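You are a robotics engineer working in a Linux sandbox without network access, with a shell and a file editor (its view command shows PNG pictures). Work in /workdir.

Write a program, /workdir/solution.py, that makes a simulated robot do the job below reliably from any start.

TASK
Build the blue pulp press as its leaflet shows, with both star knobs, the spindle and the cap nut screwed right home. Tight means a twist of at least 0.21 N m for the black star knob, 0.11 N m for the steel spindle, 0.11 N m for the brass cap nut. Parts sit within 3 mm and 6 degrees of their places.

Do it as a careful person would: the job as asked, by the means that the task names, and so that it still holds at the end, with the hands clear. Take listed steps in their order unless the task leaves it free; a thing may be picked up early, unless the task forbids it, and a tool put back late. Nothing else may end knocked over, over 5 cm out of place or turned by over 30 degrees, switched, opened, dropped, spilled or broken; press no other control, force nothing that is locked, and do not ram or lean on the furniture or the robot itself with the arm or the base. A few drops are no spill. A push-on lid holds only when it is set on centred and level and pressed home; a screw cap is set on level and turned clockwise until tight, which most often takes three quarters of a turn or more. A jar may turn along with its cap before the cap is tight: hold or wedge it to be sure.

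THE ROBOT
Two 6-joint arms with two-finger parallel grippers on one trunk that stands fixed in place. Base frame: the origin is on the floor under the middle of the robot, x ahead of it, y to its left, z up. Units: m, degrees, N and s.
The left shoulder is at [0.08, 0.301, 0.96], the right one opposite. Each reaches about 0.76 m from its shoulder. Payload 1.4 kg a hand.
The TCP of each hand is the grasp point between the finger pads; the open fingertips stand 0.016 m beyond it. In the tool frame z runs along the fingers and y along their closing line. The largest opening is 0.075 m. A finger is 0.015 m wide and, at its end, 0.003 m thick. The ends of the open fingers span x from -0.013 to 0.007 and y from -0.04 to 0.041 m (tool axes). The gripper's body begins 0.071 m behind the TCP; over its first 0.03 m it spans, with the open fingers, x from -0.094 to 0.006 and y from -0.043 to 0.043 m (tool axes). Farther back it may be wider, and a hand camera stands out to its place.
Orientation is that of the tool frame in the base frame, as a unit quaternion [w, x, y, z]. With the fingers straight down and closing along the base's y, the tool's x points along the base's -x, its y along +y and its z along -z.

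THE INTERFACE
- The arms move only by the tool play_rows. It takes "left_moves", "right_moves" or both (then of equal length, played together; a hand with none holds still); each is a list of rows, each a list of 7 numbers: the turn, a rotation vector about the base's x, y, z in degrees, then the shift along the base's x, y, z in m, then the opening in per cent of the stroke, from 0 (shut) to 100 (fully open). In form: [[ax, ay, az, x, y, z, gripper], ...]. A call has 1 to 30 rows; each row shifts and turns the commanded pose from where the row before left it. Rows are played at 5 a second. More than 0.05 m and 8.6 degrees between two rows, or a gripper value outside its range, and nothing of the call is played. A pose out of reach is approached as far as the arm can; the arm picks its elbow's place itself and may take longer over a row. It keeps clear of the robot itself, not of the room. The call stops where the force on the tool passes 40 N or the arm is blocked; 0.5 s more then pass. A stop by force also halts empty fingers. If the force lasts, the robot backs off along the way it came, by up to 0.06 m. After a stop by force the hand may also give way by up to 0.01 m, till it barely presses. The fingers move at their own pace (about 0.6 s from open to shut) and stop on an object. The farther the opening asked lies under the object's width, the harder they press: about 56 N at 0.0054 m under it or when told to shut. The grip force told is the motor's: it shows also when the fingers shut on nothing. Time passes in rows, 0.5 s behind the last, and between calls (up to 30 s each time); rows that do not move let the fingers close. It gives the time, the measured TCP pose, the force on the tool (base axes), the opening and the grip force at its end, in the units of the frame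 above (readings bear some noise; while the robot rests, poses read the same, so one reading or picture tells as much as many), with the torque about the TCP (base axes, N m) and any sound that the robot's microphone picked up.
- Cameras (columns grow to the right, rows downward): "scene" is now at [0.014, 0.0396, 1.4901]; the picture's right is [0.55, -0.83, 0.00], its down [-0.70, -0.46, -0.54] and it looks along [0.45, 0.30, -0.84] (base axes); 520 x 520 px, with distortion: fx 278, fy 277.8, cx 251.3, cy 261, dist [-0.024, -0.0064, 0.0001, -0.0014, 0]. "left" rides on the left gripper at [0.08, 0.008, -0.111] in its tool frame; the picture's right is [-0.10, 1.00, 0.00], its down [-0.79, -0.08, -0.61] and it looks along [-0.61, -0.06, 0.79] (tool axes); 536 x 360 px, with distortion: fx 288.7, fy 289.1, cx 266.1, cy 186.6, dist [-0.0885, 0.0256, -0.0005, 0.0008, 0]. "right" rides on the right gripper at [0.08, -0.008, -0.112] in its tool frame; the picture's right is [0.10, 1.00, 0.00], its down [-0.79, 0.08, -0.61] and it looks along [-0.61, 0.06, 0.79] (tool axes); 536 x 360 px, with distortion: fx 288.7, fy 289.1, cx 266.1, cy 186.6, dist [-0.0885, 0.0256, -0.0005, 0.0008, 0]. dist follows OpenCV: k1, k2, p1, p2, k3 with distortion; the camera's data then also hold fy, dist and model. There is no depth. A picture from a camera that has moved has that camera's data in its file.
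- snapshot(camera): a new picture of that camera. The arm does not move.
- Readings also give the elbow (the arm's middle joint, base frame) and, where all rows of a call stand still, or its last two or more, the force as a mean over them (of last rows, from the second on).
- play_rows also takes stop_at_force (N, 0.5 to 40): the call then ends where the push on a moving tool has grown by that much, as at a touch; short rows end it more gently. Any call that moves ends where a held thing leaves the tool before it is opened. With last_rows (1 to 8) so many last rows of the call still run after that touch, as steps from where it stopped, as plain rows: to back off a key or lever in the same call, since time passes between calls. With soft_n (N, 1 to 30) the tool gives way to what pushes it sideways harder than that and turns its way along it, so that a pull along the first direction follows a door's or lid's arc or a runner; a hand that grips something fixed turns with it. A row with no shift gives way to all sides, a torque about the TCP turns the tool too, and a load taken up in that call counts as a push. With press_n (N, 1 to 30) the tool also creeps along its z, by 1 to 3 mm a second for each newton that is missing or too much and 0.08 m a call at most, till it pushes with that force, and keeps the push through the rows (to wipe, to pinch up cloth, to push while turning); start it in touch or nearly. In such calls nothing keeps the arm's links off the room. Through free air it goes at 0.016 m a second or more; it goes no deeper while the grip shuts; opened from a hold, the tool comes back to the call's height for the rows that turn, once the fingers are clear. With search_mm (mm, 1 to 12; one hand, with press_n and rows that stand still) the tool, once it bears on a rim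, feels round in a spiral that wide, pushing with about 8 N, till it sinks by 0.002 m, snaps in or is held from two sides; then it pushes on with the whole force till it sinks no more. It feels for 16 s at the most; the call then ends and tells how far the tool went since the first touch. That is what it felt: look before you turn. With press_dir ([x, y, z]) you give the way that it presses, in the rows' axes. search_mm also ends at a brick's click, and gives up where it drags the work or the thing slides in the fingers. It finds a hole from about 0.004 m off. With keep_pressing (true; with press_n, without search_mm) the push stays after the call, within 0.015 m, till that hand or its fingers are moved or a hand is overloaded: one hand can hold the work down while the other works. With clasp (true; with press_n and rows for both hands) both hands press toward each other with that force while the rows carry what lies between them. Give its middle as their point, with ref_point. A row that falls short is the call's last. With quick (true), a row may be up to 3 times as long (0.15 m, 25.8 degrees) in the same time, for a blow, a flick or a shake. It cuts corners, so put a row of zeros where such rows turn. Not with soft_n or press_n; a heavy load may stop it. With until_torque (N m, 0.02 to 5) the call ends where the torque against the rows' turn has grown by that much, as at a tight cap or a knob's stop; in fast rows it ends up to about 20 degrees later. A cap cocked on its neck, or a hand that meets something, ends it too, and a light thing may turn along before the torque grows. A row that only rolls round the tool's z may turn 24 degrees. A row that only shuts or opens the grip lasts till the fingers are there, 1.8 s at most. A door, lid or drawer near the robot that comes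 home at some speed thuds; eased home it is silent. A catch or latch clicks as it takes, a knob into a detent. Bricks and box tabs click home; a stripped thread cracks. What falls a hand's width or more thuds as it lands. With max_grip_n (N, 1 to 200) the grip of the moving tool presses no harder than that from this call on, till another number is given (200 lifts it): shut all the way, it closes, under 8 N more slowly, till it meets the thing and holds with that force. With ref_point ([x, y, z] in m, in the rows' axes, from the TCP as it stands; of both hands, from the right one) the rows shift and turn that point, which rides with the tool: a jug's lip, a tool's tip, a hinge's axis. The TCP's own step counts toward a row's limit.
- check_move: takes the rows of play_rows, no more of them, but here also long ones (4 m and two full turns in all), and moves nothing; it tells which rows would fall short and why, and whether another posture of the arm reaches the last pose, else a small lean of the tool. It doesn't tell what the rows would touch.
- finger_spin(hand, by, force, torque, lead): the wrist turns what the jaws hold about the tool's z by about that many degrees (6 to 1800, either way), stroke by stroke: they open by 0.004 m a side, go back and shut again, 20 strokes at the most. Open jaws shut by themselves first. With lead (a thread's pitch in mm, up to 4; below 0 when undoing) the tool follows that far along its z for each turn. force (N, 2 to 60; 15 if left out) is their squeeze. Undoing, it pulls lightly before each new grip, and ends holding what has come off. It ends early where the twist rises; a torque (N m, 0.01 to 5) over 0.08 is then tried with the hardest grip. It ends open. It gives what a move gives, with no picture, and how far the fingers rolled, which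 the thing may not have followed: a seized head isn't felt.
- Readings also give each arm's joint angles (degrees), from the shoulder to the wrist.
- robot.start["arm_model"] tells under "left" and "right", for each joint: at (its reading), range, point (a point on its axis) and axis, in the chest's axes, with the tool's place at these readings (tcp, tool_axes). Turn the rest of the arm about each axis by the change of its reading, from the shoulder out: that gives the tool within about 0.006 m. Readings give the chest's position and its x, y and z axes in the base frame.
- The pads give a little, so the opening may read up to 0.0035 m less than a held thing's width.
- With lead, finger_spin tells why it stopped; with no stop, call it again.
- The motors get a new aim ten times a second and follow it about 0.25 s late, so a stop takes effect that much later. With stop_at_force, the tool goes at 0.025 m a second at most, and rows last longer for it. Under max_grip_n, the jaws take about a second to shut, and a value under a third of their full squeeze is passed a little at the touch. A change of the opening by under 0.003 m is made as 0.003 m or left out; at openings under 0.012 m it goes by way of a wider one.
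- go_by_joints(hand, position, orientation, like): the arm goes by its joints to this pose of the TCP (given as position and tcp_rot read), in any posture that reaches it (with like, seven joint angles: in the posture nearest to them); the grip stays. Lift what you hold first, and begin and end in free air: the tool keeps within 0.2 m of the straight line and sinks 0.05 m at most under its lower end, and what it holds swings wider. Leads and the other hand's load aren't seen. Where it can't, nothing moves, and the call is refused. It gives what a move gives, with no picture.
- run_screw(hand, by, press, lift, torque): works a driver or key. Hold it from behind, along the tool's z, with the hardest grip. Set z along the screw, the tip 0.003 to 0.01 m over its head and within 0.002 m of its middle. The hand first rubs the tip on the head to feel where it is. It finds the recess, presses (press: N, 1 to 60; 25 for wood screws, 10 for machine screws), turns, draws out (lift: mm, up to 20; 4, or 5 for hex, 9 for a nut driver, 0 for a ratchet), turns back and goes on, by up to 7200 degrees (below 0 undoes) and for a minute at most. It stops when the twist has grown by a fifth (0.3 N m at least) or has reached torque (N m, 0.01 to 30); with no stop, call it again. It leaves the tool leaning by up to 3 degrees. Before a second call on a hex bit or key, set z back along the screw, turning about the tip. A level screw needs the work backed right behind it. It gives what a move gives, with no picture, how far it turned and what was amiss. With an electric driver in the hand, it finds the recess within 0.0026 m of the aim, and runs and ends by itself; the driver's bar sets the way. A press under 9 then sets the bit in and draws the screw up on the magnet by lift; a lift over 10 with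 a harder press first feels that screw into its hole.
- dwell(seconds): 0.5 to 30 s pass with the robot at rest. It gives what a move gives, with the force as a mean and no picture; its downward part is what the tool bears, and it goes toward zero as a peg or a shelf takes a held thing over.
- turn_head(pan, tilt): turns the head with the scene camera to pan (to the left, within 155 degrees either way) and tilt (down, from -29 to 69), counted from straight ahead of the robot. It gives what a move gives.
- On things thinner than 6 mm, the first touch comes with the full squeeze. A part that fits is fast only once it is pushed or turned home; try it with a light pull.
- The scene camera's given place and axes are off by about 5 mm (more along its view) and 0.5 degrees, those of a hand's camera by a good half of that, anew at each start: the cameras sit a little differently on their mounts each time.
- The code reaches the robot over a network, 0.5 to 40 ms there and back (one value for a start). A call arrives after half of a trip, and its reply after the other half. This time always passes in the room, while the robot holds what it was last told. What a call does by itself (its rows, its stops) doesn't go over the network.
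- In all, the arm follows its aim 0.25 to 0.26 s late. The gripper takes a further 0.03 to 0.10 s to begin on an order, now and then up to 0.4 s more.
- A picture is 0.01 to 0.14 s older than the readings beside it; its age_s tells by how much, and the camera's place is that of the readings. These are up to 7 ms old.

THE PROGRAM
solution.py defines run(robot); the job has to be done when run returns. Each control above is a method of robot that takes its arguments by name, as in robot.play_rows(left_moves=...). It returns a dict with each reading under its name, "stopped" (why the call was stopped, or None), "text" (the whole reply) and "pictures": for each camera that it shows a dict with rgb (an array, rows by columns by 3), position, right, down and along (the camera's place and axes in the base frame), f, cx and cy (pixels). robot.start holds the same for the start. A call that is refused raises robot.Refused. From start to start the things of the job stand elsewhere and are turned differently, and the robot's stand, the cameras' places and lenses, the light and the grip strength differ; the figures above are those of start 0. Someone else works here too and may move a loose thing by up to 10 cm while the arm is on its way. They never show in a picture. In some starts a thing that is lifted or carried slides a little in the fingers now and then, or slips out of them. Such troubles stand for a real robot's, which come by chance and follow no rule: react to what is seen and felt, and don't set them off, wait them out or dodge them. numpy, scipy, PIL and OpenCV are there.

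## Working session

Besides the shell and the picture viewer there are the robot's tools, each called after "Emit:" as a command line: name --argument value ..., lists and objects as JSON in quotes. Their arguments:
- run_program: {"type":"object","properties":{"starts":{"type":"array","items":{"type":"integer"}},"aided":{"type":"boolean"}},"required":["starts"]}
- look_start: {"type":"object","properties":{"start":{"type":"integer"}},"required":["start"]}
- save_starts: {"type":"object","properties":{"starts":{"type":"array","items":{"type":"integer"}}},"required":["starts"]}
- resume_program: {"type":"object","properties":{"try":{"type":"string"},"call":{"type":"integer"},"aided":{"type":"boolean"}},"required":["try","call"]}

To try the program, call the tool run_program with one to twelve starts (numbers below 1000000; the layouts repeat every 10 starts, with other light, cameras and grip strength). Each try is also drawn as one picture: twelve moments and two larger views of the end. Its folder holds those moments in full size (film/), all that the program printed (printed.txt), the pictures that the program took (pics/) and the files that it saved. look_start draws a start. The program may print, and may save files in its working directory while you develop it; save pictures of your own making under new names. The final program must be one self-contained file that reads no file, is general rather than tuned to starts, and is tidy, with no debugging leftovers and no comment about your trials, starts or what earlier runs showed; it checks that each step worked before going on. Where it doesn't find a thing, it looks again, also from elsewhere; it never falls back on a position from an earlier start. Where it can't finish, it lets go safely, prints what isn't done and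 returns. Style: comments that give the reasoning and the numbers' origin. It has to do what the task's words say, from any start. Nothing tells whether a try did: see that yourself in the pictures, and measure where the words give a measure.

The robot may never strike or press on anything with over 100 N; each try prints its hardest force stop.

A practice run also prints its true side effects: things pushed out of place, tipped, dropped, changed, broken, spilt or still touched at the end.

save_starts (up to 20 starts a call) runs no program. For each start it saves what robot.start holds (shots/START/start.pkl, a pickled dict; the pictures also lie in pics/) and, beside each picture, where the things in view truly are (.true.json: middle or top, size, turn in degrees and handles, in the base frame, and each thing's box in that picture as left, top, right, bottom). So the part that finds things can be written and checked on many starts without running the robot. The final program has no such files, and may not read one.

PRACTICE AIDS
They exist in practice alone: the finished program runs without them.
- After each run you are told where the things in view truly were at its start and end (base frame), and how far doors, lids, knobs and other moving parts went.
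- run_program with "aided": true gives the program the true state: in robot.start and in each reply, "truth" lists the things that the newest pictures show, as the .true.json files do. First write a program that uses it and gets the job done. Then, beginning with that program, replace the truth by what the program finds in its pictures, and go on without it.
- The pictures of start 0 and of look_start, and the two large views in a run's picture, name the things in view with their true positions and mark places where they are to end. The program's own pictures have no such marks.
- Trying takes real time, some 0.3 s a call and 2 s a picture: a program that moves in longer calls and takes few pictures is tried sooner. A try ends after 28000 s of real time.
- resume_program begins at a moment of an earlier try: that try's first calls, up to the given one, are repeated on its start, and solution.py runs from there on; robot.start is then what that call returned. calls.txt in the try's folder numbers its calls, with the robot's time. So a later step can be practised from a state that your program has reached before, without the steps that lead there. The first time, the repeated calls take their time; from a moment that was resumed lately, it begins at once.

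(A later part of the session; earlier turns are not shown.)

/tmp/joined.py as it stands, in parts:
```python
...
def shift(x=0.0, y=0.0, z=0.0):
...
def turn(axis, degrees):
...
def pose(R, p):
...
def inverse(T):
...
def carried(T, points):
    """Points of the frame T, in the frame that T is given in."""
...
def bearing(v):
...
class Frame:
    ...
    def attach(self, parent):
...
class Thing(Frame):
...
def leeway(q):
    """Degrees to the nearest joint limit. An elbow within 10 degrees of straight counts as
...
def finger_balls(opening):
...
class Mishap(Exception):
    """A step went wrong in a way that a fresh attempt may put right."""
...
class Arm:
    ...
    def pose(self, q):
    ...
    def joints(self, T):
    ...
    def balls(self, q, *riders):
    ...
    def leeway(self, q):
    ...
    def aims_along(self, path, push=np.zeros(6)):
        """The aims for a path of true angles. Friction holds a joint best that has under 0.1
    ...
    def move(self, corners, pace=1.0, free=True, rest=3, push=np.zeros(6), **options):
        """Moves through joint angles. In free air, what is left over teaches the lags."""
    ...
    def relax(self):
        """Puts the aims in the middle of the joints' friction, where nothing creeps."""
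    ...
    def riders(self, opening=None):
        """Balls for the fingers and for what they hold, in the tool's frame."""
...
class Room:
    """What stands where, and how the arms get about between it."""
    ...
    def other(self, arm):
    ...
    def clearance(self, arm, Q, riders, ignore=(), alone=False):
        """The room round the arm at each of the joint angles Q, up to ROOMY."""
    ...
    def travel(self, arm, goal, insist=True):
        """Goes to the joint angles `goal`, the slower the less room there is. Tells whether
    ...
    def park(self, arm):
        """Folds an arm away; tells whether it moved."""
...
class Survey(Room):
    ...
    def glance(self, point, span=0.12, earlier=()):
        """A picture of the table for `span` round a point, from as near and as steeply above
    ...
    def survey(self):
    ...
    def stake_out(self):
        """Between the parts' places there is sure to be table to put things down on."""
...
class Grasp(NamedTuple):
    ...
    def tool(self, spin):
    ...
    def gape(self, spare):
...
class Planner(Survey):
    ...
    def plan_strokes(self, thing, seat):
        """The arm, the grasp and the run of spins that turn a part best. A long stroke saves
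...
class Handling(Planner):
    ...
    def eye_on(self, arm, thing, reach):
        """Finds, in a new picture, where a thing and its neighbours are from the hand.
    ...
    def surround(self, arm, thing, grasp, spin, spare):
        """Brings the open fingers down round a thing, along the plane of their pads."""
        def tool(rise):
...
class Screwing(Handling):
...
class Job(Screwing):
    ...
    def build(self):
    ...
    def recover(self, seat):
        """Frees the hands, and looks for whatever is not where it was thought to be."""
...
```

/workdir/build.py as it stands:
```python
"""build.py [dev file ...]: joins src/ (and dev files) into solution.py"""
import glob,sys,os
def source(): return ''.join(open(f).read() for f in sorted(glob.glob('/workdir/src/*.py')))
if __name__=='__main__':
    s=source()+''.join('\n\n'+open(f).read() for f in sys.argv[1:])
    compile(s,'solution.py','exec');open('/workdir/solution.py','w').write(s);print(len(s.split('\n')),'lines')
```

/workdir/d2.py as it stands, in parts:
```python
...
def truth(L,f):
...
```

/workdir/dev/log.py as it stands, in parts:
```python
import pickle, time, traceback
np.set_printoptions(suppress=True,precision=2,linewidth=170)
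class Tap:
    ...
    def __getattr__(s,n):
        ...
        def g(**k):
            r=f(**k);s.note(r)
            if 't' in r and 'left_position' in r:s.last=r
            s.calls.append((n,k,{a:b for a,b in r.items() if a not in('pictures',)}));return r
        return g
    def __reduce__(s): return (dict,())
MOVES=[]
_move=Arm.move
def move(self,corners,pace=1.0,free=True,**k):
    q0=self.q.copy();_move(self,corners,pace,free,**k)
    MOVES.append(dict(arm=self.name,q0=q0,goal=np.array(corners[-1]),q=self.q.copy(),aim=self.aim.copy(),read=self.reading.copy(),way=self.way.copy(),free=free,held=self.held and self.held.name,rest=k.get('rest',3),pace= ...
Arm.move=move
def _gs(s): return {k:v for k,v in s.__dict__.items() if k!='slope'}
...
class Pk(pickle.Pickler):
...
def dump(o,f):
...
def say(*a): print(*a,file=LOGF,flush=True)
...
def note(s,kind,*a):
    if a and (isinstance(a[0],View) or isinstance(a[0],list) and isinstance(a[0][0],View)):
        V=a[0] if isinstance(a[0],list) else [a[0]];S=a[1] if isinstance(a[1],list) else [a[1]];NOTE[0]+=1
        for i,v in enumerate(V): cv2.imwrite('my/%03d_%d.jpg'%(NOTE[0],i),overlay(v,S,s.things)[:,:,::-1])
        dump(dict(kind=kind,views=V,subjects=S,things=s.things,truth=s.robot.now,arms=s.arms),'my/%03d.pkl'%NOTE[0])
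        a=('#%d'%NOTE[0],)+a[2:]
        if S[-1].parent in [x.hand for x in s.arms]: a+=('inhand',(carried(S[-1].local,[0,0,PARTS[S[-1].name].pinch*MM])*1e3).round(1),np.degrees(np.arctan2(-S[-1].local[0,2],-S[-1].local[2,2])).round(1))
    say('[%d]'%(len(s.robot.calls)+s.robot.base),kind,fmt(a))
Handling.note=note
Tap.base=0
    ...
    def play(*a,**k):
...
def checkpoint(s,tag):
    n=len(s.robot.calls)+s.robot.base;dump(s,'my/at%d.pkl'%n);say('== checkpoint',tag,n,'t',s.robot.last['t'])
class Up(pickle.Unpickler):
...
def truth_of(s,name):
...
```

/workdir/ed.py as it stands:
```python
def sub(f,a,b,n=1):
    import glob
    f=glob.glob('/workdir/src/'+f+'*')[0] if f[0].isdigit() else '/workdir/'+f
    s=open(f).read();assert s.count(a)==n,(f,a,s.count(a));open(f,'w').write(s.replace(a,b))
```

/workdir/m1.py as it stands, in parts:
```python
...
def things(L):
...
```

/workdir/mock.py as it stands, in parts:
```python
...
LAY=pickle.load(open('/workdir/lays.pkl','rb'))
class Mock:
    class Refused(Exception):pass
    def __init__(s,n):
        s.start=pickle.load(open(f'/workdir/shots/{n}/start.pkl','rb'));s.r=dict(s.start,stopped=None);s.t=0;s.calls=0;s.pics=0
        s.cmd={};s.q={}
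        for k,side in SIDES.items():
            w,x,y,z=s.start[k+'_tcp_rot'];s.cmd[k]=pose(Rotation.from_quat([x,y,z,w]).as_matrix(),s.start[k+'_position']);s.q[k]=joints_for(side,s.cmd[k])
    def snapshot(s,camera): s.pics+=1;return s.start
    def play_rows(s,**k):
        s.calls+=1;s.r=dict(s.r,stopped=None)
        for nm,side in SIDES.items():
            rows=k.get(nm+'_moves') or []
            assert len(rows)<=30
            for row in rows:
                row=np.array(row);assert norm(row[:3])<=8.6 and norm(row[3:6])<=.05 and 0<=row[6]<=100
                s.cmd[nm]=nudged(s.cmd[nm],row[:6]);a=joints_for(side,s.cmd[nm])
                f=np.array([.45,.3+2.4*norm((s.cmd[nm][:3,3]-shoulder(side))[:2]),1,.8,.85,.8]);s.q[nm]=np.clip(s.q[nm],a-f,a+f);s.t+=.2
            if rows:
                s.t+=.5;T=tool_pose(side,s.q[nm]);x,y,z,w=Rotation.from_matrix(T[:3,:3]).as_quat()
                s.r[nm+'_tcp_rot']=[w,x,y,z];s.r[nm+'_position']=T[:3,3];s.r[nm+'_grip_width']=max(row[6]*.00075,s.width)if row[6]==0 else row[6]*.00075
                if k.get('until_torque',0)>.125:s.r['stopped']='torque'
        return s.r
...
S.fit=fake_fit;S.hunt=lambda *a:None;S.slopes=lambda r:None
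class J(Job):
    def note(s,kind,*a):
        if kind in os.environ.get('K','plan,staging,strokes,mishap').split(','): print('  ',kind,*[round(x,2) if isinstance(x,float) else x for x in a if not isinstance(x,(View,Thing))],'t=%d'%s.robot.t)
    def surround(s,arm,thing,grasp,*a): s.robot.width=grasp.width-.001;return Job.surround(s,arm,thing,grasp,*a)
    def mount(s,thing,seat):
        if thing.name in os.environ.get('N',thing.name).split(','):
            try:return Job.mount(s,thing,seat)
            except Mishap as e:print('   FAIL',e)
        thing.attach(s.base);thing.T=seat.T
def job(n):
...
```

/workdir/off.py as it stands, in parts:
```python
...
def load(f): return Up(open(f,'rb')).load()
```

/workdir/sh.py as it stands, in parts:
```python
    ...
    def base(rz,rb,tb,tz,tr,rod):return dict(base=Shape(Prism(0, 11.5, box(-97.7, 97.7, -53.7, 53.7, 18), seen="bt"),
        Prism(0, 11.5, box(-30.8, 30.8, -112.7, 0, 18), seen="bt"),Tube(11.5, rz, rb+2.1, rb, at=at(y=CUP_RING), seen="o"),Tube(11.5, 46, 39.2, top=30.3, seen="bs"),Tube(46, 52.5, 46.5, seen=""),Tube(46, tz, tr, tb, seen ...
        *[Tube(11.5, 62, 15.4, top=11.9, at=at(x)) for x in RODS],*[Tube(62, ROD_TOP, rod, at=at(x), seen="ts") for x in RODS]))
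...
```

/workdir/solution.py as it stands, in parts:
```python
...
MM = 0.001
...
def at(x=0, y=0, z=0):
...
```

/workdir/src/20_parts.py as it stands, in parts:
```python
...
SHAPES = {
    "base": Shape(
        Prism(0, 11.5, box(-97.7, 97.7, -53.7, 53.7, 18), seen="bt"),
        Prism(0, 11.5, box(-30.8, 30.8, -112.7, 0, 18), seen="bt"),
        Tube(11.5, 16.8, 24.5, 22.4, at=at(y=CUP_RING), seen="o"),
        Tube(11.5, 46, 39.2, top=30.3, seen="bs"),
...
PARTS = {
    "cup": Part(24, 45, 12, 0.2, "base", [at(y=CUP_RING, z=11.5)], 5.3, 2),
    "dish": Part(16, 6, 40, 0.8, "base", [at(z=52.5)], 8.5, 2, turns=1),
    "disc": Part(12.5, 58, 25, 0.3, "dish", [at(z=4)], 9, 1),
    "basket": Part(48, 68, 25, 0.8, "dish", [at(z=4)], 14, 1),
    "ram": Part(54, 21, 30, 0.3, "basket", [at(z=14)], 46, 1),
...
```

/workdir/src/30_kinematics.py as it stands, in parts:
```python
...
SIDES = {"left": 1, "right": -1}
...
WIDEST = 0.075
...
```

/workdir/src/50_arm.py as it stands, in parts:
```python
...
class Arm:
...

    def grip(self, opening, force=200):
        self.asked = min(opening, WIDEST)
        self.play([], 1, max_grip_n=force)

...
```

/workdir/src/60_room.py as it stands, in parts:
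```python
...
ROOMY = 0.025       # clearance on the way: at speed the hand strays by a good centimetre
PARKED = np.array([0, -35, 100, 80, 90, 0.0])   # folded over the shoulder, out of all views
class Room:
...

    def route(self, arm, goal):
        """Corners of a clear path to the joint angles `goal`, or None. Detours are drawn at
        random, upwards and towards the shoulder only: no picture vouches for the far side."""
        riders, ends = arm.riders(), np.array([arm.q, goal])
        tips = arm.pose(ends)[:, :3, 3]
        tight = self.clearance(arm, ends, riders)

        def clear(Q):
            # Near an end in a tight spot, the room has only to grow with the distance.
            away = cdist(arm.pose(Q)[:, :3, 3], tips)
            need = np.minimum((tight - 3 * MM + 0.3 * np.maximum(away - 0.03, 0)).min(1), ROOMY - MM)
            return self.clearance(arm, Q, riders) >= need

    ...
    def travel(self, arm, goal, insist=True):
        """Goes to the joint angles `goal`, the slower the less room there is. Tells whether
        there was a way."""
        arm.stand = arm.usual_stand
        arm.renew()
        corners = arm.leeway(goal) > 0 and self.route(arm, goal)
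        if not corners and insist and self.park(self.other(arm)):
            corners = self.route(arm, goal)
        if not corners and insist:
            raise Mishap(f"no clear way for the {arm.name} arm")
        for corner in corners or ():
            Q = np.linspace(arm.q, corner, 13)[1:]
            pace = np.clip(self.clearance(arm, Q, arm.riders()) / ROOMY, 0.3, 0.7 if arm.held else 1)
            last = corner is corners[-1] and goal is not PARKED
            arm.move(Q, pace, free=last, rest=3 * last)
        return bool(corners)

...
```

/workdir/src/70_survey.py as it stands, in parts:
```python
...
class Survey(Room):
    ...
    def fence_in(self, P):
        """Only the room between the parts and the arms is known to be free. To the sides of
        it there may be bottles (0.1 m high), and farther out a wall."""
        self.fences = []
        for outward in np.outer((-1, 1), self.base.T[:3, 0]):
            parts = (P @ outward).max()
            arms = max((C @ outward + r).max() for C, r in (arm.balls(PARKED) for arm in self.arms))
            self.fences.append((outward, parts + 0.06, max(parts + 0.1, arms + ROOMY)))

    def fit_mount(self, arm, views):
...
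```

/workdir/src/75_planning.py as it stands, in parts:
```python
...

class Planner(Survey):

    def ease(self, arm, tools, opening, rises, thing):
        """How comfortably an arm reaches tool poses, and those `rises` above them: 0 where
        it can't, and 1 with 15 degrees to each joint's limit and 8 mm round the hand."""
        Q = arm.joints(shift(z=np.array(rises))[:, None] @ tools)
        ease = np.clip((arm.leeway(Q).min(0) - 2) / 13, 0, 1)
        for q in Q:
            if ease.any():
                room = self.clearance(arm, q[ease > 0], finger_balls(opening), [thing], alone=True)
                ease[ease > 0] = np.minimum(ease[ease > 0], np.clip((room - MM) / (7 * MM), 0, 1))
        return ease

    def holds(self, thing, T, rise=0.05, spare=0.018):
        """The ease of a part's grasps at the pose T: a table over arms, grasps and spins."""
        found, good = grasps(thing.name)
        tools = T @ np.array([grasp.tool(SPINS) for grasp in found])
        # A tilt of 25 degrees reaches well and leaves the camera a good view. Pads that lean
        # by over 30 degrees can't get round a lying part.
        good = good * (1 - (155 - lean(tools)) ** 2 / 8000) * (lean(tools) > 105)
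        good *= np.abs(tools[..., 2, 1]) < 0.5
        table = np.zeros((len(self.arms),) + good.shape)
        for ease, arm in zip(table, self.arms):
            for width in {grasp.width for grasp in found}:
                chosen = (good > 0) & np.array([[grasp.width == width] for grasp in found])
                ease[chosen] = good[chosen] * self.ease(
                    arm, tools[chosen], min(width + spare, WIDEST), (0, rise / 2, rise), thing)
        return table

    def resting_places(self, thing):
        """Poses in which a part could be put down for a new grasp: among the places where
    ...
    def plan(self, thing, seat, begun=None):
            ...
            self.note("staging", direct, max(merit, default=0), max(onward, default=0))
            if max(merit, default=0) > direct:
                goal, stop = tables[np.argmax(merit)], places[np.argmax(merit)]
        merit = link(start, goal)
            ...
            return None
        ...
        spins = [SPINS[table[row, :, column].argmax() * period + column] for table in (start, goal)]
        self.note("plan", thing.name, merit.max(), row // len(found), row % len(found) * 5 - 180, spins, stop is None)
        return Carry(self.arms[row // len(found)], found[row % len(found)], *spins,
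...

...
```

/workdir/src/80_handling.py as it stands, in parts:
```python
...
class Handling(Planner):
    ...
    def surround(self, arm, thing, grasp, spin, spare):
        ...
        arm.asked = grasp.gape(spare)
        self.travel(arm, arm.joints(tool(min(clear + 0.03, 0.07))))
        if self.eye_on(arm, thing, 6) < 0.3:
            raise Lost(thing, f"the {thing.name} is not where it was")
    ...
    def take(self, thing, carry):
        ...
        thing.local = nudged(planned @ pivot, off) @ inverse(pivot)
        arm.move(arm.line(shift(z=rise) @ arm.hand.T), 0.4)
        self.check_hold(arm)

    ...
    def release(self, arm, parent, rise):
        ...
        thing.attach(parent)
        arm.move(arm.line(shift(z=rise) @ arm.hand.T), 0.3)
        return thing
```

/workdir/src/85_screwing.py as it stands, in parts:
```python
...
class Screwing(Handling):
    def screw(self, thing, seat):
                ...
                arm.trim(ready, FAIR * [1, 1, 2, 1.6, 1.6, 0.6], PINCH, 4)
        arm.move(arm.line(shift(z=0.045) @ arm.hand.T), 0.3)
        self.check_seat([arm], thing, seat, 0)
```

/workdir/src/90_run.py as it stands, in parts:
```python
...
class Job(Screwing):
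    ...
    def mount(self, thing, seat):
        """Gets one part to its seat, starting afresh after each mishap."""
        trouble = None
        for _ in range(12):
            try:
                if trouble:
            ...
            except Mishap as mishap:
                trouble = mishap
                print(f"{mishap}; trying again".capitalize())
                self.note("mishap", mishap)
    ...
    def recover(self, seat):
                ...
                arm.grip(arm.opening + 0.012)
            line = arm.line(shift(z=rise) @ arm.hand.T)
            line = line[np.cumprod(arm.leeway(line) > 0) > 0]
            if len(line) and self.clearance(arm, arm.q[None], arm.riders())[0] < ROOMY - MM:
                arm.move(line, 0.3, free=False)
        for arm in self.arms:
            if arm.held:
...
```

```bash
cd /workdir && python3 - <<'EOF'
import pickle
L=pickle.load(open('/workdir/lays.pkl','rb'))
for n in L:
    th=L[n]['things'];lf=[x for x in th if x[0]=='leaflet'];L[n]['things']=[x for x in th if x[0]!='leaflet']+lf[-1:]
pickle.dump(L,open('/workdir/lays.pkl','wb'))
EOF
cat > e.py <<'EOF'
from ed import sub
sub('50','''    def grip(self, opening''','''    def rise(self, height, pace=0.3):
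        """Straight up, as far as the joints allow."""
        path = self.line(shift(z=height) @ self.hand.T)
        path = path[np.cumprod(self.leeway(path) > -2) > 0]
        if len(path):
            self.move(path, pace, free=False)

    def grip(self, opening''')
sub('80','''        self.travel(arm, arm.joints(tool(min(clear + 0.03, 0.07))))
''','''        hovers = arm.joints(np.array([tool(clear + more) for more in (0.03, 0.02, 0.01, 0)]))
        self.travel(arm, hovers[np.minimum(arm.leeway(hovers), 3).argmax()])
''')
sub('80','''        arm.move(arm.line(shift(z=rise) @ arm.hand.T), 0.4)
''','''        arm.rise(rise, 0.4)
''')
sub('80','''        arm.move(arm.line(shift(z=rise) @ arm.hand.T), 0.3)
''','''        arm.rise(rise)
''')
sub('85','''        arm.move(arm.line(shift(z=0.045) @ arm.hand.T), 0.3)
''','''        arm.rise(0.045)
''')
sub('90','''            line = arm.line(shift(z=rise) @ arm.hand.T)
            line = line[np.cumprod(arm.leeway(line) > 0) > 0]
            if len(line) and self.clearance(arm, arm.q[None], arm.riders())[0] < ROOMY - MM:
                arm.move(line, 0.3, free=False)
''','''            if self.clearance(arm, arm.q[None], arm.riders())[0] < ROOMY - MM:
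                arm.rise(rise)
''')
sub('75','''        return table

    def resting''','''        return table * self.dice.uniform(1 - min(0.25 * self.setbacks, 0.8), 1, table.shape[:2] + (1,))

    def resting''')
sub('75','''class Planner(Survey):

''','''class Planner(Survey):

    setbacks = 0        # with each one the choice gets more random, so as not to repeat it

''')
sub('90','''        trouble = None
        for _ in range(12):
''','''        trouble, self.setbacks = None, 0
        for _ in range(12):
''')
sub('90','''                trouble = mishap
''','''                trouble, self.setbacks = mishap, self.setbacks + 1
''')
sub('75','''spins, stop is None)''','''*spins, stop is None)''')
sub('mock.py',"class J(Job):\n","S.print=lambda *a:None\nclass J(Job):\n")
sub('mock.py',"print('  ',kind,*[round(x,2) if isinstance(x,float) else x for x in a if not isinstance(x,(View,Thing))],'t=%d'%s.robot.t)","print(kind[:3],*[round(x,2) if isinstance(x,float) else x for x in a if not isinstance(x,(View,Thing))],end=' | ')")
sub('mock.py',"        thing.attach(s.base)","            s.setbacks=0\n        thing.attach(s.base)")
sub('mock.py',"    def surround","    def recover(s,seat):\n        if s.setbacks>1:raise Mishap('x') if s.setbacks<0 else Stop()\n        Job.recover(s,seat)\n    def surround")
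sub('mock.py',"except Mishap as e:print('   FAIL',e)","except (Mishap,Stop) as e:\n                print('FAIL',thing.name)\n                for a in s.arms:a.held=None")
sub('mock.py',"class Mock:","class Stop(Exception):pass\nclass Mock:")
EOF
python3 e.py; (timeout 550 python3 mock.py 0 1 2 3 4 > /tmp/m1.txt 2>&1 &  timeout 550 python3 mock.py 5 6 7 8 9 > /tmp/m2.txt 2>&1; wait); cat /tmp/m1.txt /tmp/m2.txt | sed 's/pla //g; s/True//g; s/\.0 / /g'
```

```text
layout 0
cup 0.89 0 -25 217.5 292.5  | dish 0.83 0 -15 112.5 112.5  | disc 0.54 0 10 330 82.5  | basket 1 0 25 97.5 0  | ram 1 0 25 240 105  | pillar 1 0 25 0 45  | pillar 1 0 25 270 30  | yoke 1 0 25 187.5 7.5  | knob 0.99 0 25 67.5 15  | str knob 0.49 0 5 97.5 135 | knob 0.98 0 30 285 7.5  | str knob 0.49 0 15 112.5 135 | sta 0.42 0.39 0.6 | spindle 0.42 0 -45 0 112.5  | str spindle 0.48 0 5 285 135 | wheel 1 0 25 345 300  | nut 0.85 0 30 345 0  | str nut 0.49 0 35 37.5 135 |   t 1853 calls 808 pics 158 cpu 51
layout 1
cup 0.89 0 45 150 82.5  | mis no clear way for the left arm | cup 0.82 0 45 150 82.5  | mis no clear way for the left arm | FAIL cup
dish 0.9 1 20 97.5 97.5  | disc 0.54 1 10 97.5 90  | basket 0.99 1 25 142.5 165  | ram 0.88 0 45 270 30  | pillar 0.84 1 45 0 97.5  | pillar 0.97 1 40 352.5 75  | yoke 0.89 1 30 352.5 172.5  | knob 0.93 1 40 0 157.5  | str knob 0.48 1 45 187.5 135 | knob 0.93 1 30 97.5 157.5  | str knob 0.49 1 25 172.5 135 | sta 0.03 0.23 0.58 | spindle 0.26 1 -85 15 180 False | mis no clear way for the right arm | sta -1 0.36 0.57 | spindle 0.63 1 -85 15 180 False | mis no clear way for the right arm | FAIL spindle
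wheel 1 1 30 82.5 277.5  | nut 0.86 1 25 15 300  | str nut 0.49 1 55 0 135 |   t 1344 calls 595 pics 131 cpu 100
layout 2
cup 0.94 0 35 315 82.5  | mis no clear way for the left arm | cup 0.79 0 35 315 82.5  | mis no clear way for the left arm | FAIL cup
dish 0.65 1 35 165 165  | sta 0.44 0.39 0.44 | disc 0.44 1 20 330 97.5  | basket 0.87 1 45 120 82.5  | mis no clear way for the right arm | sta -1 0.47 0.88 | basket 0.71 1 45 120 0 False | basket 0.83 1 45 112.5 82.5  | ram 0.88 0 45 180 82.5  | pillar 0.92 1 50 135 120  | pillar 0.99 1 35 30 105  | yoke 0.77 1 35 150 150  | knob 0.84 1 50 277.5 150  | str knob 0.47 0 65 120 120 | knob 0.88 1 40 15 157.5  | str knob 0.48 1 55 172.5 135 | mis no hand gets at the spindle | mis no hand gets at the spindle | FAIL spindle
wheel 0.97 1 40 255 112.5  | nut 0.82 1 40 277.5 112.5  | str nut 0.48 1 65 172.5 120 |   t 1392 calls 608 pics 129 cpu 60
layout 3
cup 0.99 0 35 82.5 90  | mis no clear way for the left arm | cup 0.88 0 20 75 82.5  | dish 0.85 0 30 60 60  | disc 0.5 1 15 97.5 97.5  | basket 0.87 0 45 15 82.5  | ram 0.97 0 40 165 337.5  | pillar 0.98 0 35 7.5 60  | pillar 1 1 30 172.5 97.5  | yoke 0.85 1 35 352.5 172.5  | knob 0.9 1 40 22.5 157.5  | str knob 0.48 0 65 127.5 135 | knob 0.93 1 25 90 150  | str knob 0.48 1 40 172.5 135 | sta 0.25 0.34 0.6 | spindle 0.55 1 -85 0 180 False | spindle 0.59 0 60 180 202.5  | str spindle 0.39 1 60 0 135 | wheel 0.97 1 40 0 75  | nut 0.85 1 30 45 97.5  | str nut 0.49 1 55 157.5 127.5 |   t 1776 calls 747 pics 159 cpu 45
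layout 4
cup 0.88 0 40 157.5 90  | mis no clear way for the left arm | cup 0.78 0 45 157.5 90  | dish 0.88 0 25 52.5 52.5  | disc 0.47 1 20 157.5 97.5  | basket 0.89 0 35 82.5 82.5  | ram 0.99 0 35 37.5 52.5  | pillar 0.93 1 45 127.5 127.5  | pillar 1 1 30 217.5 112.5  | yoke 0.83 1 45 172.5 172.5  | knob 0.83 1 45 142.5 157.5  | str knob 0.48 0 55 127.5 135 | knob 0.91 1 35 90 157.5  | str knob 0.48 1 45 180 135 | sta 0.29 0.43 0.59 | spindle 0.88 1 180 30 202.5 False | spindle 0.58 1 65 187.5 165  | str spindle 0.38 1 60 187.5 127.5 | mis no clear way for the right arm | str spindle 0.36 1 65 187.5 135 | wheel 0.97 1 40 187.5 300  | nut 0.82 1 35 0 307.5  | str nut 0.48 1 60 7.5 120 |   t 1952 calls 888 pics 175 cpu 52
layout 5
cup 0.97 0 35 60 90  | dish 0.68 1 45 52.5 52.5  | disc 0.49 1 15 90 90  | basket 0.89 0 35 0 82.5  | ram 0.99 0 35 60 330  | pillar 0.89 1 45 135 127.5  | pillar 1 1 30 7.5 105  | yoke 0.9 1 35 172.5 172.5  | knob 0.88 1 45 0 157.5  | str knob 0.48 0 55 127.5 135 | knob 0.93 1 30 270 157.5  | str knob 0.48 1 40 180 135 | sta 0 0.44 0.6 | spindle 0.88 1 185 330 157.5 False | spindle 0.6 1 65 172.5 157.5  | str spindle 0.39 1 60 187.5 135 | wheel 0.99 1 35 0 307.5  | nut 0.83 1 35 255 315  | str nut 0.49 1 55 15 127.5 |   t 1756 calls 747 pics 162 cpu 37
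layout 6
cup 0.99 0 35 105 90  | dish 0.85 0 5 112.5 112.5  | disc 0.54 0 10 60 82.5  | basket 1 0 25 30 15  | ram 1 0 25 180 52.5  | pillar 0.84 0 45 15 45  | pillar 1 0 30 0 60  | yoke 0.92 0 30 7.5 7.5  | knob 0.78 0 45 67.5 22.5  | str knob 0.49 0 25 142.5 135 | knob 0.94 0 40 165 22.5  | str knob 0.48 0 40 127.5 135 | sta 0 0.26 0.58 | spindle 0.35 1 125 195 0 False | spindle 0.54 1 70 195 112.5  | str spindle 0.43 0 20 120 105 | wheel 0.87 1 55 52.5 60  | nut 0.72 1 50 210 45  | str nut 0.49 0 50 60 135 |   t 1769 calls 759 pics 156 cpu 46
layout 7
cup 0.93 0 35 232.5 90  | dish 0.86 0 20 97.5 97.5  | disc 0.49 0 15 135 82.5  | basket 0.97 0 25 90 30  | ram 1 0 25 285 120  | pillar 0.83 0 45 30 37.5  | pillar 0.99 1 35 0 112.5  | yoke 0.89 0 35 7.5 7.5  | knob 0.83 1 45 0 150  | str knob 0.48 0 40 135 135 | knob 0.92 1 35 67.5 150  | str knob 0.48 1 50 187.5 135 | sta 0 0.39 0.6 | spindle 0.71 1 185 330 165 False | spindle 0.59 0 60 165 22.5  | str spindle 0.39 0 60 127.5 135 | wheel 0.95 1 45 52.5 52.5  | nut 0.81 1 40 195 60  | str nut 0.49 0 60 52.5 127.5 |   t 1782 calls 753 pics 158 cpu 30
layout 8
cup 0.84 0 35 322.5 67.5  | mis no clear way for the left arm | cup 0.74 0 45 322.5 60  | mis no clear way for the left arm | FAIL cup
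dish 0.69 1 30 45 45  | disc 0.47 1 20 60 105  | basket 0.85 1 50 0 82.5  | ram 0.73 0 55 37.5 330  | pillar 0.95 1 45 0 112.5  | pillar 0.99 1 35 67.5 90  | yoke 0.78 1 35 330 150  | knob 0.86 1 45 225 157.5  | str knob 0.46 0 70 112.5 112.5 | mis no clear way for the left arm | str knob 0.46 0 70 112.5 112.5 | mis no clear way for the left arm | FAIL knob
knob 0.87 1 40 0 157.5  | str knob 0.48 1 55 172.5 135 | mis no hand gets at the spindle | mis no hand gets at the spindle | FAIL spindle
wheel 0.98 1 35 45 292.5  | nut 0.83 1 35 97.5 285  | str nut 0.49 1 60 352.5 127.5 |   t 1096 calls 477 pics 109 cpu 40
layout 9
cup 0.95 0 30 90 97.5  | dish 0.92 0 0 97.5 97.5  | disc 0.53 0 10 112.5 82.5  | basket 1 0 25 7.5 0  | ram 1 0 25 15 7.5  | pillar 1 0 25 0 30  | pillar 1 0 25 187.5 37.5  | yoke 1 0 25 7.5 7.5  | knob 0.83 0 40 0 7.5  | str knob 0.49 0 5 120 135 | knob 0.54 0 50 322.5 30  | str knob 0.48 0 35 105 135 | sta 0 0.35 0.6 | spindle 0.57 0 185 352.5 157.5 False | spindle 0.59 0 65 195 15  | str spindle 0.48 0 15 112.5 135 | mis no hand gets at the wheel | mis no hand gets at the wheel | FAIL wheel
nut 0.84 0 30 60 52.5  | str nut 0.49 0 45 142.5 135 |   t 1799 calls 789 pics 156 cpu 31
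```

```bash
cd /workdir && cat > r1.py <<'EOF'
from mock import *
def why(s,arm,q):
    out=[];R=arm.riders();th,fe=s.things,s.fences
    for t in th:
        s.things,s.fences=[t],[];c=s.clearance(arm,q[None],R,alone=True)[0];s.things=[];c0=s.clearance(arm,q[None],R,alone=True)[0]
        if c<c0-1e-9:out.append((t.name,round(c*1e3)))
    out.append(('floor/trunk',round(c0*1e3)));s.fences=fe;out.append(('fence',round(s.clearance(arm,q[None],R,alone=True)[0]*1e3)));s.things=th
    return out
_r=Room.route
def route(s,arm,goal):
    r=_r(s,arm,goal)
    if r is None:
        print('\n NO',arm.name,arm.q.round(),goal.round(),'leeway',arm.leeway(goal).round(1),'\n   from',why(s,arm,arm.q),'\n   to',why(s,arm,goal))
        for dz in(.03,.06,.1):
            q=arm.joints(shift(z=dz)@arm.pose(goal));print('   over',dz,arm.leeway(q).round(),why(s,arm,q))
    return r
Room.route=route
for a in sys.argv[1:]:
    n,nm=a.split(':');os.environ['N']=nm;s=job(int(n));print('layout',n);s.build();print()
EOF
python3 r1.py 1:cup 2:basket 1:spindle 8:knob 2>&1 | cut -c1-220 | head -70
```

```text
layout 1
pla cup 0.89 0 45 150.0 82.5 True | 
 NO left [ -0. -35. 100.  80.  90.  -0.] [ 23.  35. 107.   5. 121.  38.] leeway 44.1 
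   from [('floor/trunk', 25), ('fence', 12)] 
   to [('floor/trunk', 25), ('fence', 17)]
   over 0.03 44.0 [('floor/trunk', 25), ('fence', 18)]
   over 0.06 44.0 [('floor/trunk', 25), ('fence', 25)]
   over 0.1 44.0 [('floor/trunk', 25), ('fence', 25)]
mis no clear way for the left arm | pla cup 0.82 0 45 150.0 82.5 True | 
 NO left [ -0. -29.  86.  88.  90.  -0.] [ 23.  35. 107.   5. 121.  38.] leeway 44.1 
   from [('floor/trunk', 25), ('fence', 18)] 
   to [('floor/trunk', 25), ('fence', 20)]
   over 0.03 44.0 [('floor/trunk', 25), ('fence', 24)]
   over 0.06 44.0 [('floor/trunk', 25), ('fence', 25)]
   over 0.1 44.0 [('floor/trunk', 25), ('fence', 25)]
mis no clear way for the left arm | FAIL cup

layout 2
pla basket 0.87 1 45 120.0 82.5 True | 
layout 1
sta 0.03 0.23 0.6 | pla spindle 0.26 1 -85 15.0 180.0 False | pla spindle 0.6 0 65 195.0 22.5 True | 
 NO left [ -0. -35. 100.  80.  90.  -0.] [ 64.  42.  95.  45. 114. -85.] leeway 32.6 
   from [('floor/trunk', 25), ('fence', 12)] 
   to [('floor/trunk', 25), ('fence', 25)]
   over 0.03 33.0 [('floor/trunk', 25), ('fence', 25)]
   over 0.06 32.0 [('floor/trunk', 25), ('fence', 25)]
   over 0.1 24.0 [('floor/trunk', 25), ('fence', 25)]
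mis no clear way for the left arm | pla spindle 0.53 0 65 195.0 22.5 True | 
 NO left [ -0. -29.  86.  88.  90.  -0.] [ 64.  42.  95.  45. 114. -85.] leeway 32.6 
   from [('floor/trunk', 25), ('fence', 25)] 
   to [('floor/trunk', 25), ('fence', 25)]
   over 0.03 33.0 [('floor/trunk', 25), ('fence', 25)]
   over 0.06 32.0 [('floor/trunk', 25), ('fence', 25)]
   over 0.1 24.0 [('floor/trunk', 25), ('fence', 25)]
mis no clear way for the left arm | FAIL spindle

layout 8
pla knob 0.86 1 45 225.0 157.5 True | str knob 0.46 0 70 112.5 112.5 | pla knob 0.87 1 40 0.0 157.5 True | 
 NO left [ 47.  56.  46.  30. 151.  40.] [  0. -35. 100.  80.  90.   0.] leeway 8.0 
   from [('floor/trunk', 25), ('fence', 25)] 
   to [('floor/trunk', 25), ('fence', 24)]
   over 0.03 2.0 [('floor/trunk', 25), ('fence', 24)]
   over 0.06 -4.0 [('floor/trunk', 25), ('fence', 24)]
   over 0.1 -14.0 [('floor/trunk', 25), ('fence', 24)]
str knob 0.48 1 55 172.5 135.0 | 
 NO left [ 52.  43.  79.  -1. 116.  23.] [  0. -35. 100.  80.  90.   0.] leeway 8.0 
   from [('floor/trunk', 25), ('fence', 25)] 
   to [('floor/trunk', 25), ('fence', 10)]
   over 0.03 2.0 [('floor/trunk', 25), ('fence', 10)]
   over 0.06 -4.0 [('floor/trunk', 25), ('fence', 10)]
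   over 0.1 -14.0 [('floor/trunk', 25), ('fence', 10)]
```

```bash
cd /workdir && cat > e.py <<'EOF'
from ed import sub
sub('70','''            arms = max((C @ outward + r).max() for C, r in (arm.balls(PARKED) for arm in self.arms))
            self.fences.append((outward, parts + 0.06, max(parts + 0.1, arms + ROOMY)))
''','''            parked = [arm.balls(PARKED, finger_balls(WIDEST)) for arm in self.arms]
            arms = max((centres @ outward + radii).max() for centres, radii in parked)
            self.fences.append((outward, parts + 0.07, max(parts + 0.11, arms + 0.04)))
''')
sub('60','def route(self, arm, goal):','def route(self, arm, goal, roomy):')
sub('60','''            need = np.minimum((tight - 3 * MM + 0.3 * np.maximum(away - 0.03, 0)).min(1), ROOMY - MM)
''','''            need = np.minimum((tight - 3 * MM + 12 * roomy * np.maximum(away - 0.03, 0)).min(1), roomy - MM)
''')
sub('60','''        corners = arm.leeway(goal) > 0 and self.route(arm, goal)
        if not corners and insist and self.park(self.other(arm)):
            corners = self.route(arm, goal)
        if not corners and insist:
            raise Mishap(f"no clear way for the {arm.name} arm")
''','''        corners = arm.leeway(goal) > 0 and self.route(arm, goal, ROOMY)
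        if not corners and insist and self.park(self.other(arm)):
            corners = self.route(arm, goal, ROOMY)
        if not corners and (insist or goal is PARKED):
            corners = arm.leeway(goal) > -2 and self.route(arm, goal, ROOMY / 2)
        if not corners and insist:
            raise Mishap(f"no clear way for the {arm.name} arm")
''')
sub('r1.py','def route(s,arm,goal):\n    r=_r(s,arm,goal)','def route(s,arm,goal,*a):\n    r=_r(s,arm,goal,*a)')
sub('r1.py',"' NO'" if 0 else "arm.name,arm.q.round()","arm.name,a,arm.q.round()")
sub('r1.py',"os.environ['N']=nm;","os.environ['K']='mishap';os.environ.update({'N':nm} if nm else {});")
sub('r1.py',"in(.03,.06,.1)","in(.04,)")
EOF
python3 e.py; (timeout 570 python3 r1.py 0: 1: 2: 3: 4: > /tmp/m1.txt 2>&1 &  timeout 570 python3 r1.py 5: 6: 7: 8: 9: > /tmp/m2.txt 2>&1; wait); cat /tmp/m1.txt /tmp/m2.txt | cut -c1-200 | head -70
```

```text
layout 0

layout 1

layout 2
mis no hand gets at the spindle | mis no hand gets at the spindle | FAIL spindle

layout 3

layout 4
mis the spindle won't go in | 
layout 5

layout 6

layout 7

layout 8
mis no hand gets at the spindle | mis no hand gets at the spindle | FAIL spindle

layout 9
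mis no hand gets at the wheel | mis no hand gets at the wheel | FAIL wheel
```

```bash
cd /workdir && ls runs/018_start17 runs/018_start17/my | head -30; tail -5 runs/018_start17/calls.txt | cut -c1-600; cat dev/t_knob.py; tail -20 runs/018_start17/dev.txt | cut -c1-700
```

```text
runs/018_start17:
calls.txt
dev.txt
film
film.png
my
pics
printed.txt
solution.py

runs/018_start17/my:
001.pkl
001_0.jpg
002.pkl
002_0.jpg
003.pkl
003_0.jpg
004.pkl
004_0.jpg
004_1.jpg
005.pkl
005_0.jpg
005_1.jpg
006.pkl
006_0.jpg
006_1.jpg
007.pkl
007_0.jpg
007_1.jpg
at558.pkl
690 1331.6 s snapshot
691 1332.8 s play_rows
692 1339.1 s play_rows
693 1341.1 s play_rows
694 1347.2 s play_rows
def tr(s,name,near):
    L=[t for t in s.robot.now if t['name'].endswith(name)]
    if not L:return None
    t=min(L,key=lambda t:norm(np.array(t['centre'])-near));return t['centre'],t['yaw'],t['tilt']
def arcs(ease):
    best=(0,0,0,0)
    for tilt,e in zip(TILTS,ease):
        for k in range(48):
            n=0
            while n<17 and e[(k-n)%48]>.45:n+=1
            best=max(best,(n-tilt/50,tilt,SPINS[k],7.5*(n-1)))
    return best
def run(robot):
    R=Tap(robot);s=restore(R,open('/workdir/resume.txt').read().strip())
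    try:
        name='knob';part=PARTS[name]
        thing=[t for t in s.things if t.name==name and t.parent is None][0];seat=Frame(part.seats[1],s.base)
        arm=s.arms[1]
        e=s.ease_of_grasps(arm,thing,seat.T,.016,True);e0=s.ease_of_grasps(arm,thing,thing.T,.05)
        say('\n'.join(''.join('%d'%min(9,np.ceil(9*x)) for x in r)+' '+''.join('%d'%min(9,np.ceil(9*x)) for x in r0) for r,r0 in zip(e,e0)))
        _,tilt,s0,arc=arcs(e*(e0.max(1,keepdims=True)>.8));say(tilt,s0,arc)
        s.park(s.arms[0])
        s.take(arm,thing,tilt,SPINS[neighbourly(e0)[list(TILTS).index(tilt)].argmax()])
        tool=s.insert(arm,seat,tilt,s0)
        s.park(s.arms[0]);s.look(arm);P=thing.T[:3,3];say(tr(s,name,P))
        checkpoint(s,'on rod')
        z=s.height(thing,seat.T);G=thing.local.copy()
        path=lambda a,b,z:arm.joints(seat.T@shift(z=z)@grasp(name,tilt,np.linspace(a,b,12)))
        arm.held=None;thing.attach(s.base)
        for k in range(40):
            Q=path(s0,s0-arc,z)
            arm.move(Q,1.2,free=False,push=np.array([0,0,0,0,0,-2.]))
            lag=gap(arm.hand.T,arm.pose(Q[-1]));m=R.last['right_moment'];w=arm.opening
            s.look(arm);t=tr(s,name,P);say(k,'t',R.last['t'],t,fmt(lag),(Q[-1]-arm.q).round(1),m,w,R.calls[-2][2]['text'].split('\n')[0][:100] if k==0 else '',[c[2].get('sound') for c in R.calls[-5:] if c[2].get('sound')])
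            z=t[0][2]-.0105-.74-.16
            arm.grip(.047)
            Q=path(s0-arc,s0,z);arm.move(Q,1.2)
            say('     back',fmt(gap(arm.hand.T,arm.pose(Q[-1]))))
            arm.grip(0,15)
            if z<.001 and k>3 and abs(lag[2])>5:break
    except Exception: say(traceback.format_exc())
24 t 1299.5 ([0.51, -0.045, 0.91], 110.0, 0) [  0.1   1.9   0.8 -12.    8.5  -0.6] [ 1.2  0.3 -1.   2.7 -1.   0.9] [0.02, 0.04, 0.14] 0.031  []
     back [-0.1  0.5 -0.1 -4.8 -1.9 -4.4]
25 t 1315.5 ([0.51, -0.045, 0.91], 110.0, 0) [  0.2   1.7   0.9 -12.4   8.8  -0.8] [ 1.2 -0.1 -0.2  2.1 -1.   0.8] [0.08, 0.0, 0.06] 0.0304  []
     back [-0.2  0.1  0.2 -4.2 -0.4 -3.5]
26 t 1331.6 ([0.51, -0.045, 0.91], 110.0, 0) [  0.    1.5   1.3 -12.6   9.   -0.4] [ 1.3 -0.5  0.3  1.6 -0.9  0.5] [0.08, 0.02, 0.07] 0.0304  []
     back [ 0.   0.5  0.2 -4.2 -1.9 -4.9]
Traceback (most recent call last):
  File "solution.py", line 1846, in run
    arm.move(Q,1.2,free=False,push=np.array([0,0,0,0,0,-2.]))
    ~~~~~~~~^^^^^^^^^^^^^^^^^^^^^^^^^^^^^^^^^^^^^^^^^^^^^^^^^
  File "solution.py", line 1746, in move
    q0=self.q.copy();_move(self,corners,pace,free,**k)
                     ~~~~~^^^^^^^^^^^^^^^^^^^^^^^^^^^^
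  File "solution.py", line 1036, in move
    self.play(self.aims_along(path, push), rest)
    ~~~~~~~~~^^^^^^^^^^^^^^^^^^^^^^^^^^^^^^^^^^^
  File "solution.py", line 1004, in play
    raise Mishap(f"the {self.name} arm stopped: {reply['stopped']}")
<run_path>.Mishap: the right arm stopped: stopped in row 22 (right hand): the held thing left the tool; the commanded pose is now the measured one
```

```bash
cd /workdir && cat > e.py <<'EOF'
from ed import sub
sub('dev/log.py','''def move(self,corners,pace=1.0,free=True,**k):
    q0=self.q.copy();_move(self,corners,pace,free,**k)
''','''def move(self,corners,pace=1.0,free=True,*a,**k):
    q0=self.q.copy();r=_move(self,corners,pace,free,*a,**k)
''')
sub('dev/log.py',"pace=pace))\n","pace=pace));return r\n")
sub('dev/log.py',"Handling.note=note","Room.note=note")
sub('dev/log.py',"""            s.calls.append((n,k,{a:b for a,b in r.items() if a not in('pictures',)}));return r
""","""            s.calls.append((n,k,{a:b for a,b in r.items() if a not in('pictures',)}))
            odd=[l for l in r.get('text','').split('\\n') if re.search('sound|heard|thud|crack|click',l)]
            if r.get('stopped') or odd: say('   !',n,r.get('stopped'),odd,r.get('sound'),[(r.get(a+'_moment'),r.get(a+'_ft_force')) for a in SIDES if a+'_moves' in k])
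            return r
""")
sub('dev/log.py',"import pickle, time, traceback","import pickle, time, traceback, re, resource")
sub('dev/log.py',"say('== checkpoint',tag,n,'t',s.robot.last['t'])","say('== checkpoint',tag,n,'t',s.robot.last['t'],'wall',round(time.time()-s.robot.t0),'cpu',round(time.process_time()),'MB',resource.getrusage(0).ru_maxrss//1000)")
sub('dev/log.py',"if S[-1].parent in [x.hand for x in s.arms]:","if S[-1].parent in [x.hand for x in s.arms] and S[-1].name in PARTS:")
open('dev/log.py','a').write('''START=int(os.getcwd().split('start')[-1].split('/')[0]) if 'start' in os.getcwd() else -1
say('start',START,os.getcwd())
def true_pose(s,name):
    """truth of the newest pictures, in the program's frame"""
    T=list(s.robot.truth.values());b=[t for t in T if t['name'].endswith('base')][-1];t=[t for t in T if t['name'].endswith(name)][-1]
    TB=shift(*b['centre'][:2],.74)@turn('z',b['yaw']+0.)@at(y=29.5);c=np.array(t['centre'])
    P=shift(*c)@turn('z',t.get('yaw',0)+0.)@turn('y',-t['tilt'])@at(z=-43)
    return s.base.T@inverse(TB)@P
_mount=Job.mount
def mount(s,thing,seat):
    _mount(s,thing,seat);say('   truth',truth_of(s,thing.name));checkpoint(s,thing.name)
Job.mount=mount
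''')
EOF
python3 e.py; cat > dev/t_go.py <<'EOF'
class Done(Exception):pass
def stress(s,thing,seat,levels):
    arm,grasp,spins=s.plan_strokes(thing,seat)
    s.surround(arm,thing,grasp,spins[0]-bearing((inverse(seat.T)@thing.T)[:3,0]),0.014)
    axis=pose(seat.T[:3,:3],thing.T[:3,3]);arm.grip(0,56);T0=arm.hand.T;k=arm.name
    for a in levels:
        q=arm.joints(axis@grasp.tool(spins[0]-a));arm.play(arm.aims_along([q]),3);r=s.robot.last
        say('   stress',a,'turned',round(-bearing((arm.hand.T@inverse(T0))[:3,0]),1),'M',r[k+'_moment'],'F',r[k+'_ft_force'],'lag',(q-arm.q).round(1),'w',arm.opening)
    arm.relax();arm.grip(grasp.gape(.014));s.eye_on(arm,thing,1);say('   truth',truth_of(s,thing.name),truth_of(s,'base'));arm.rise(.045)
_screw=Screwing.screw
def screw(s,thing,seat):
    _screw(s,thing,seat);say('   truth',truth_of(s,thing.name))
    if thing.name=='knob' and s.placed.count('knob')==1:
        stress(s,thing,seat,np.arange(1,17,1.5));raise Done()
Screwing.screw=screw
def run(robot):
    R=Tap(robot)
    try:
        s=Job(R);V=s.survey()
        dump(dict(s=s,V=V,truth=list(R.truth.values()),moves=MOVES),'log.pkl')
        T=true_pose(s,'spindle');s.things=[t for t in s.things if t.name!='spindle'];C={}
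        for name,p in [('spindle',carried(T,[0,0,.043]))]+[(t.name,t.T[:3,3]) for t in s.things if t.name in('nut','wheel')]:
            C[name]=[]
            for i in range(2):C[name].append(s.glance(np.r_[p[:2],s.table],0.055,C[name]))
        s.things.append(Thing('spindle',SHAPES['spindle'],T));s.stake_out()
        dump(dict(s=s,C=C),'close.pkl');checkpoint(s,'survey')
        if START%10 in(2,6,8,9): s.build()
    except Done:pass
    except Exception: say(traceback.format_exc())
EOF
python3 build.py dev/log.py dev/t_go.py; python3 -c "
import json;print([t for t in json.load(open('shots/2/pics/000_scene.true.json'))['things'] if t['name'].endswith(('base','spindle'))])"
```

```text
2228 lines
[{'name': 'steel spindle', 'centre': [0.74, -0.087, 0.754], 'size': [0.029, 0.029, 0.086], 'yaw': 140.0, 'tilt': 90, 'foot_top_z': [0.736, 0.772], 'box': [207, 186, 230, 196]}]
```

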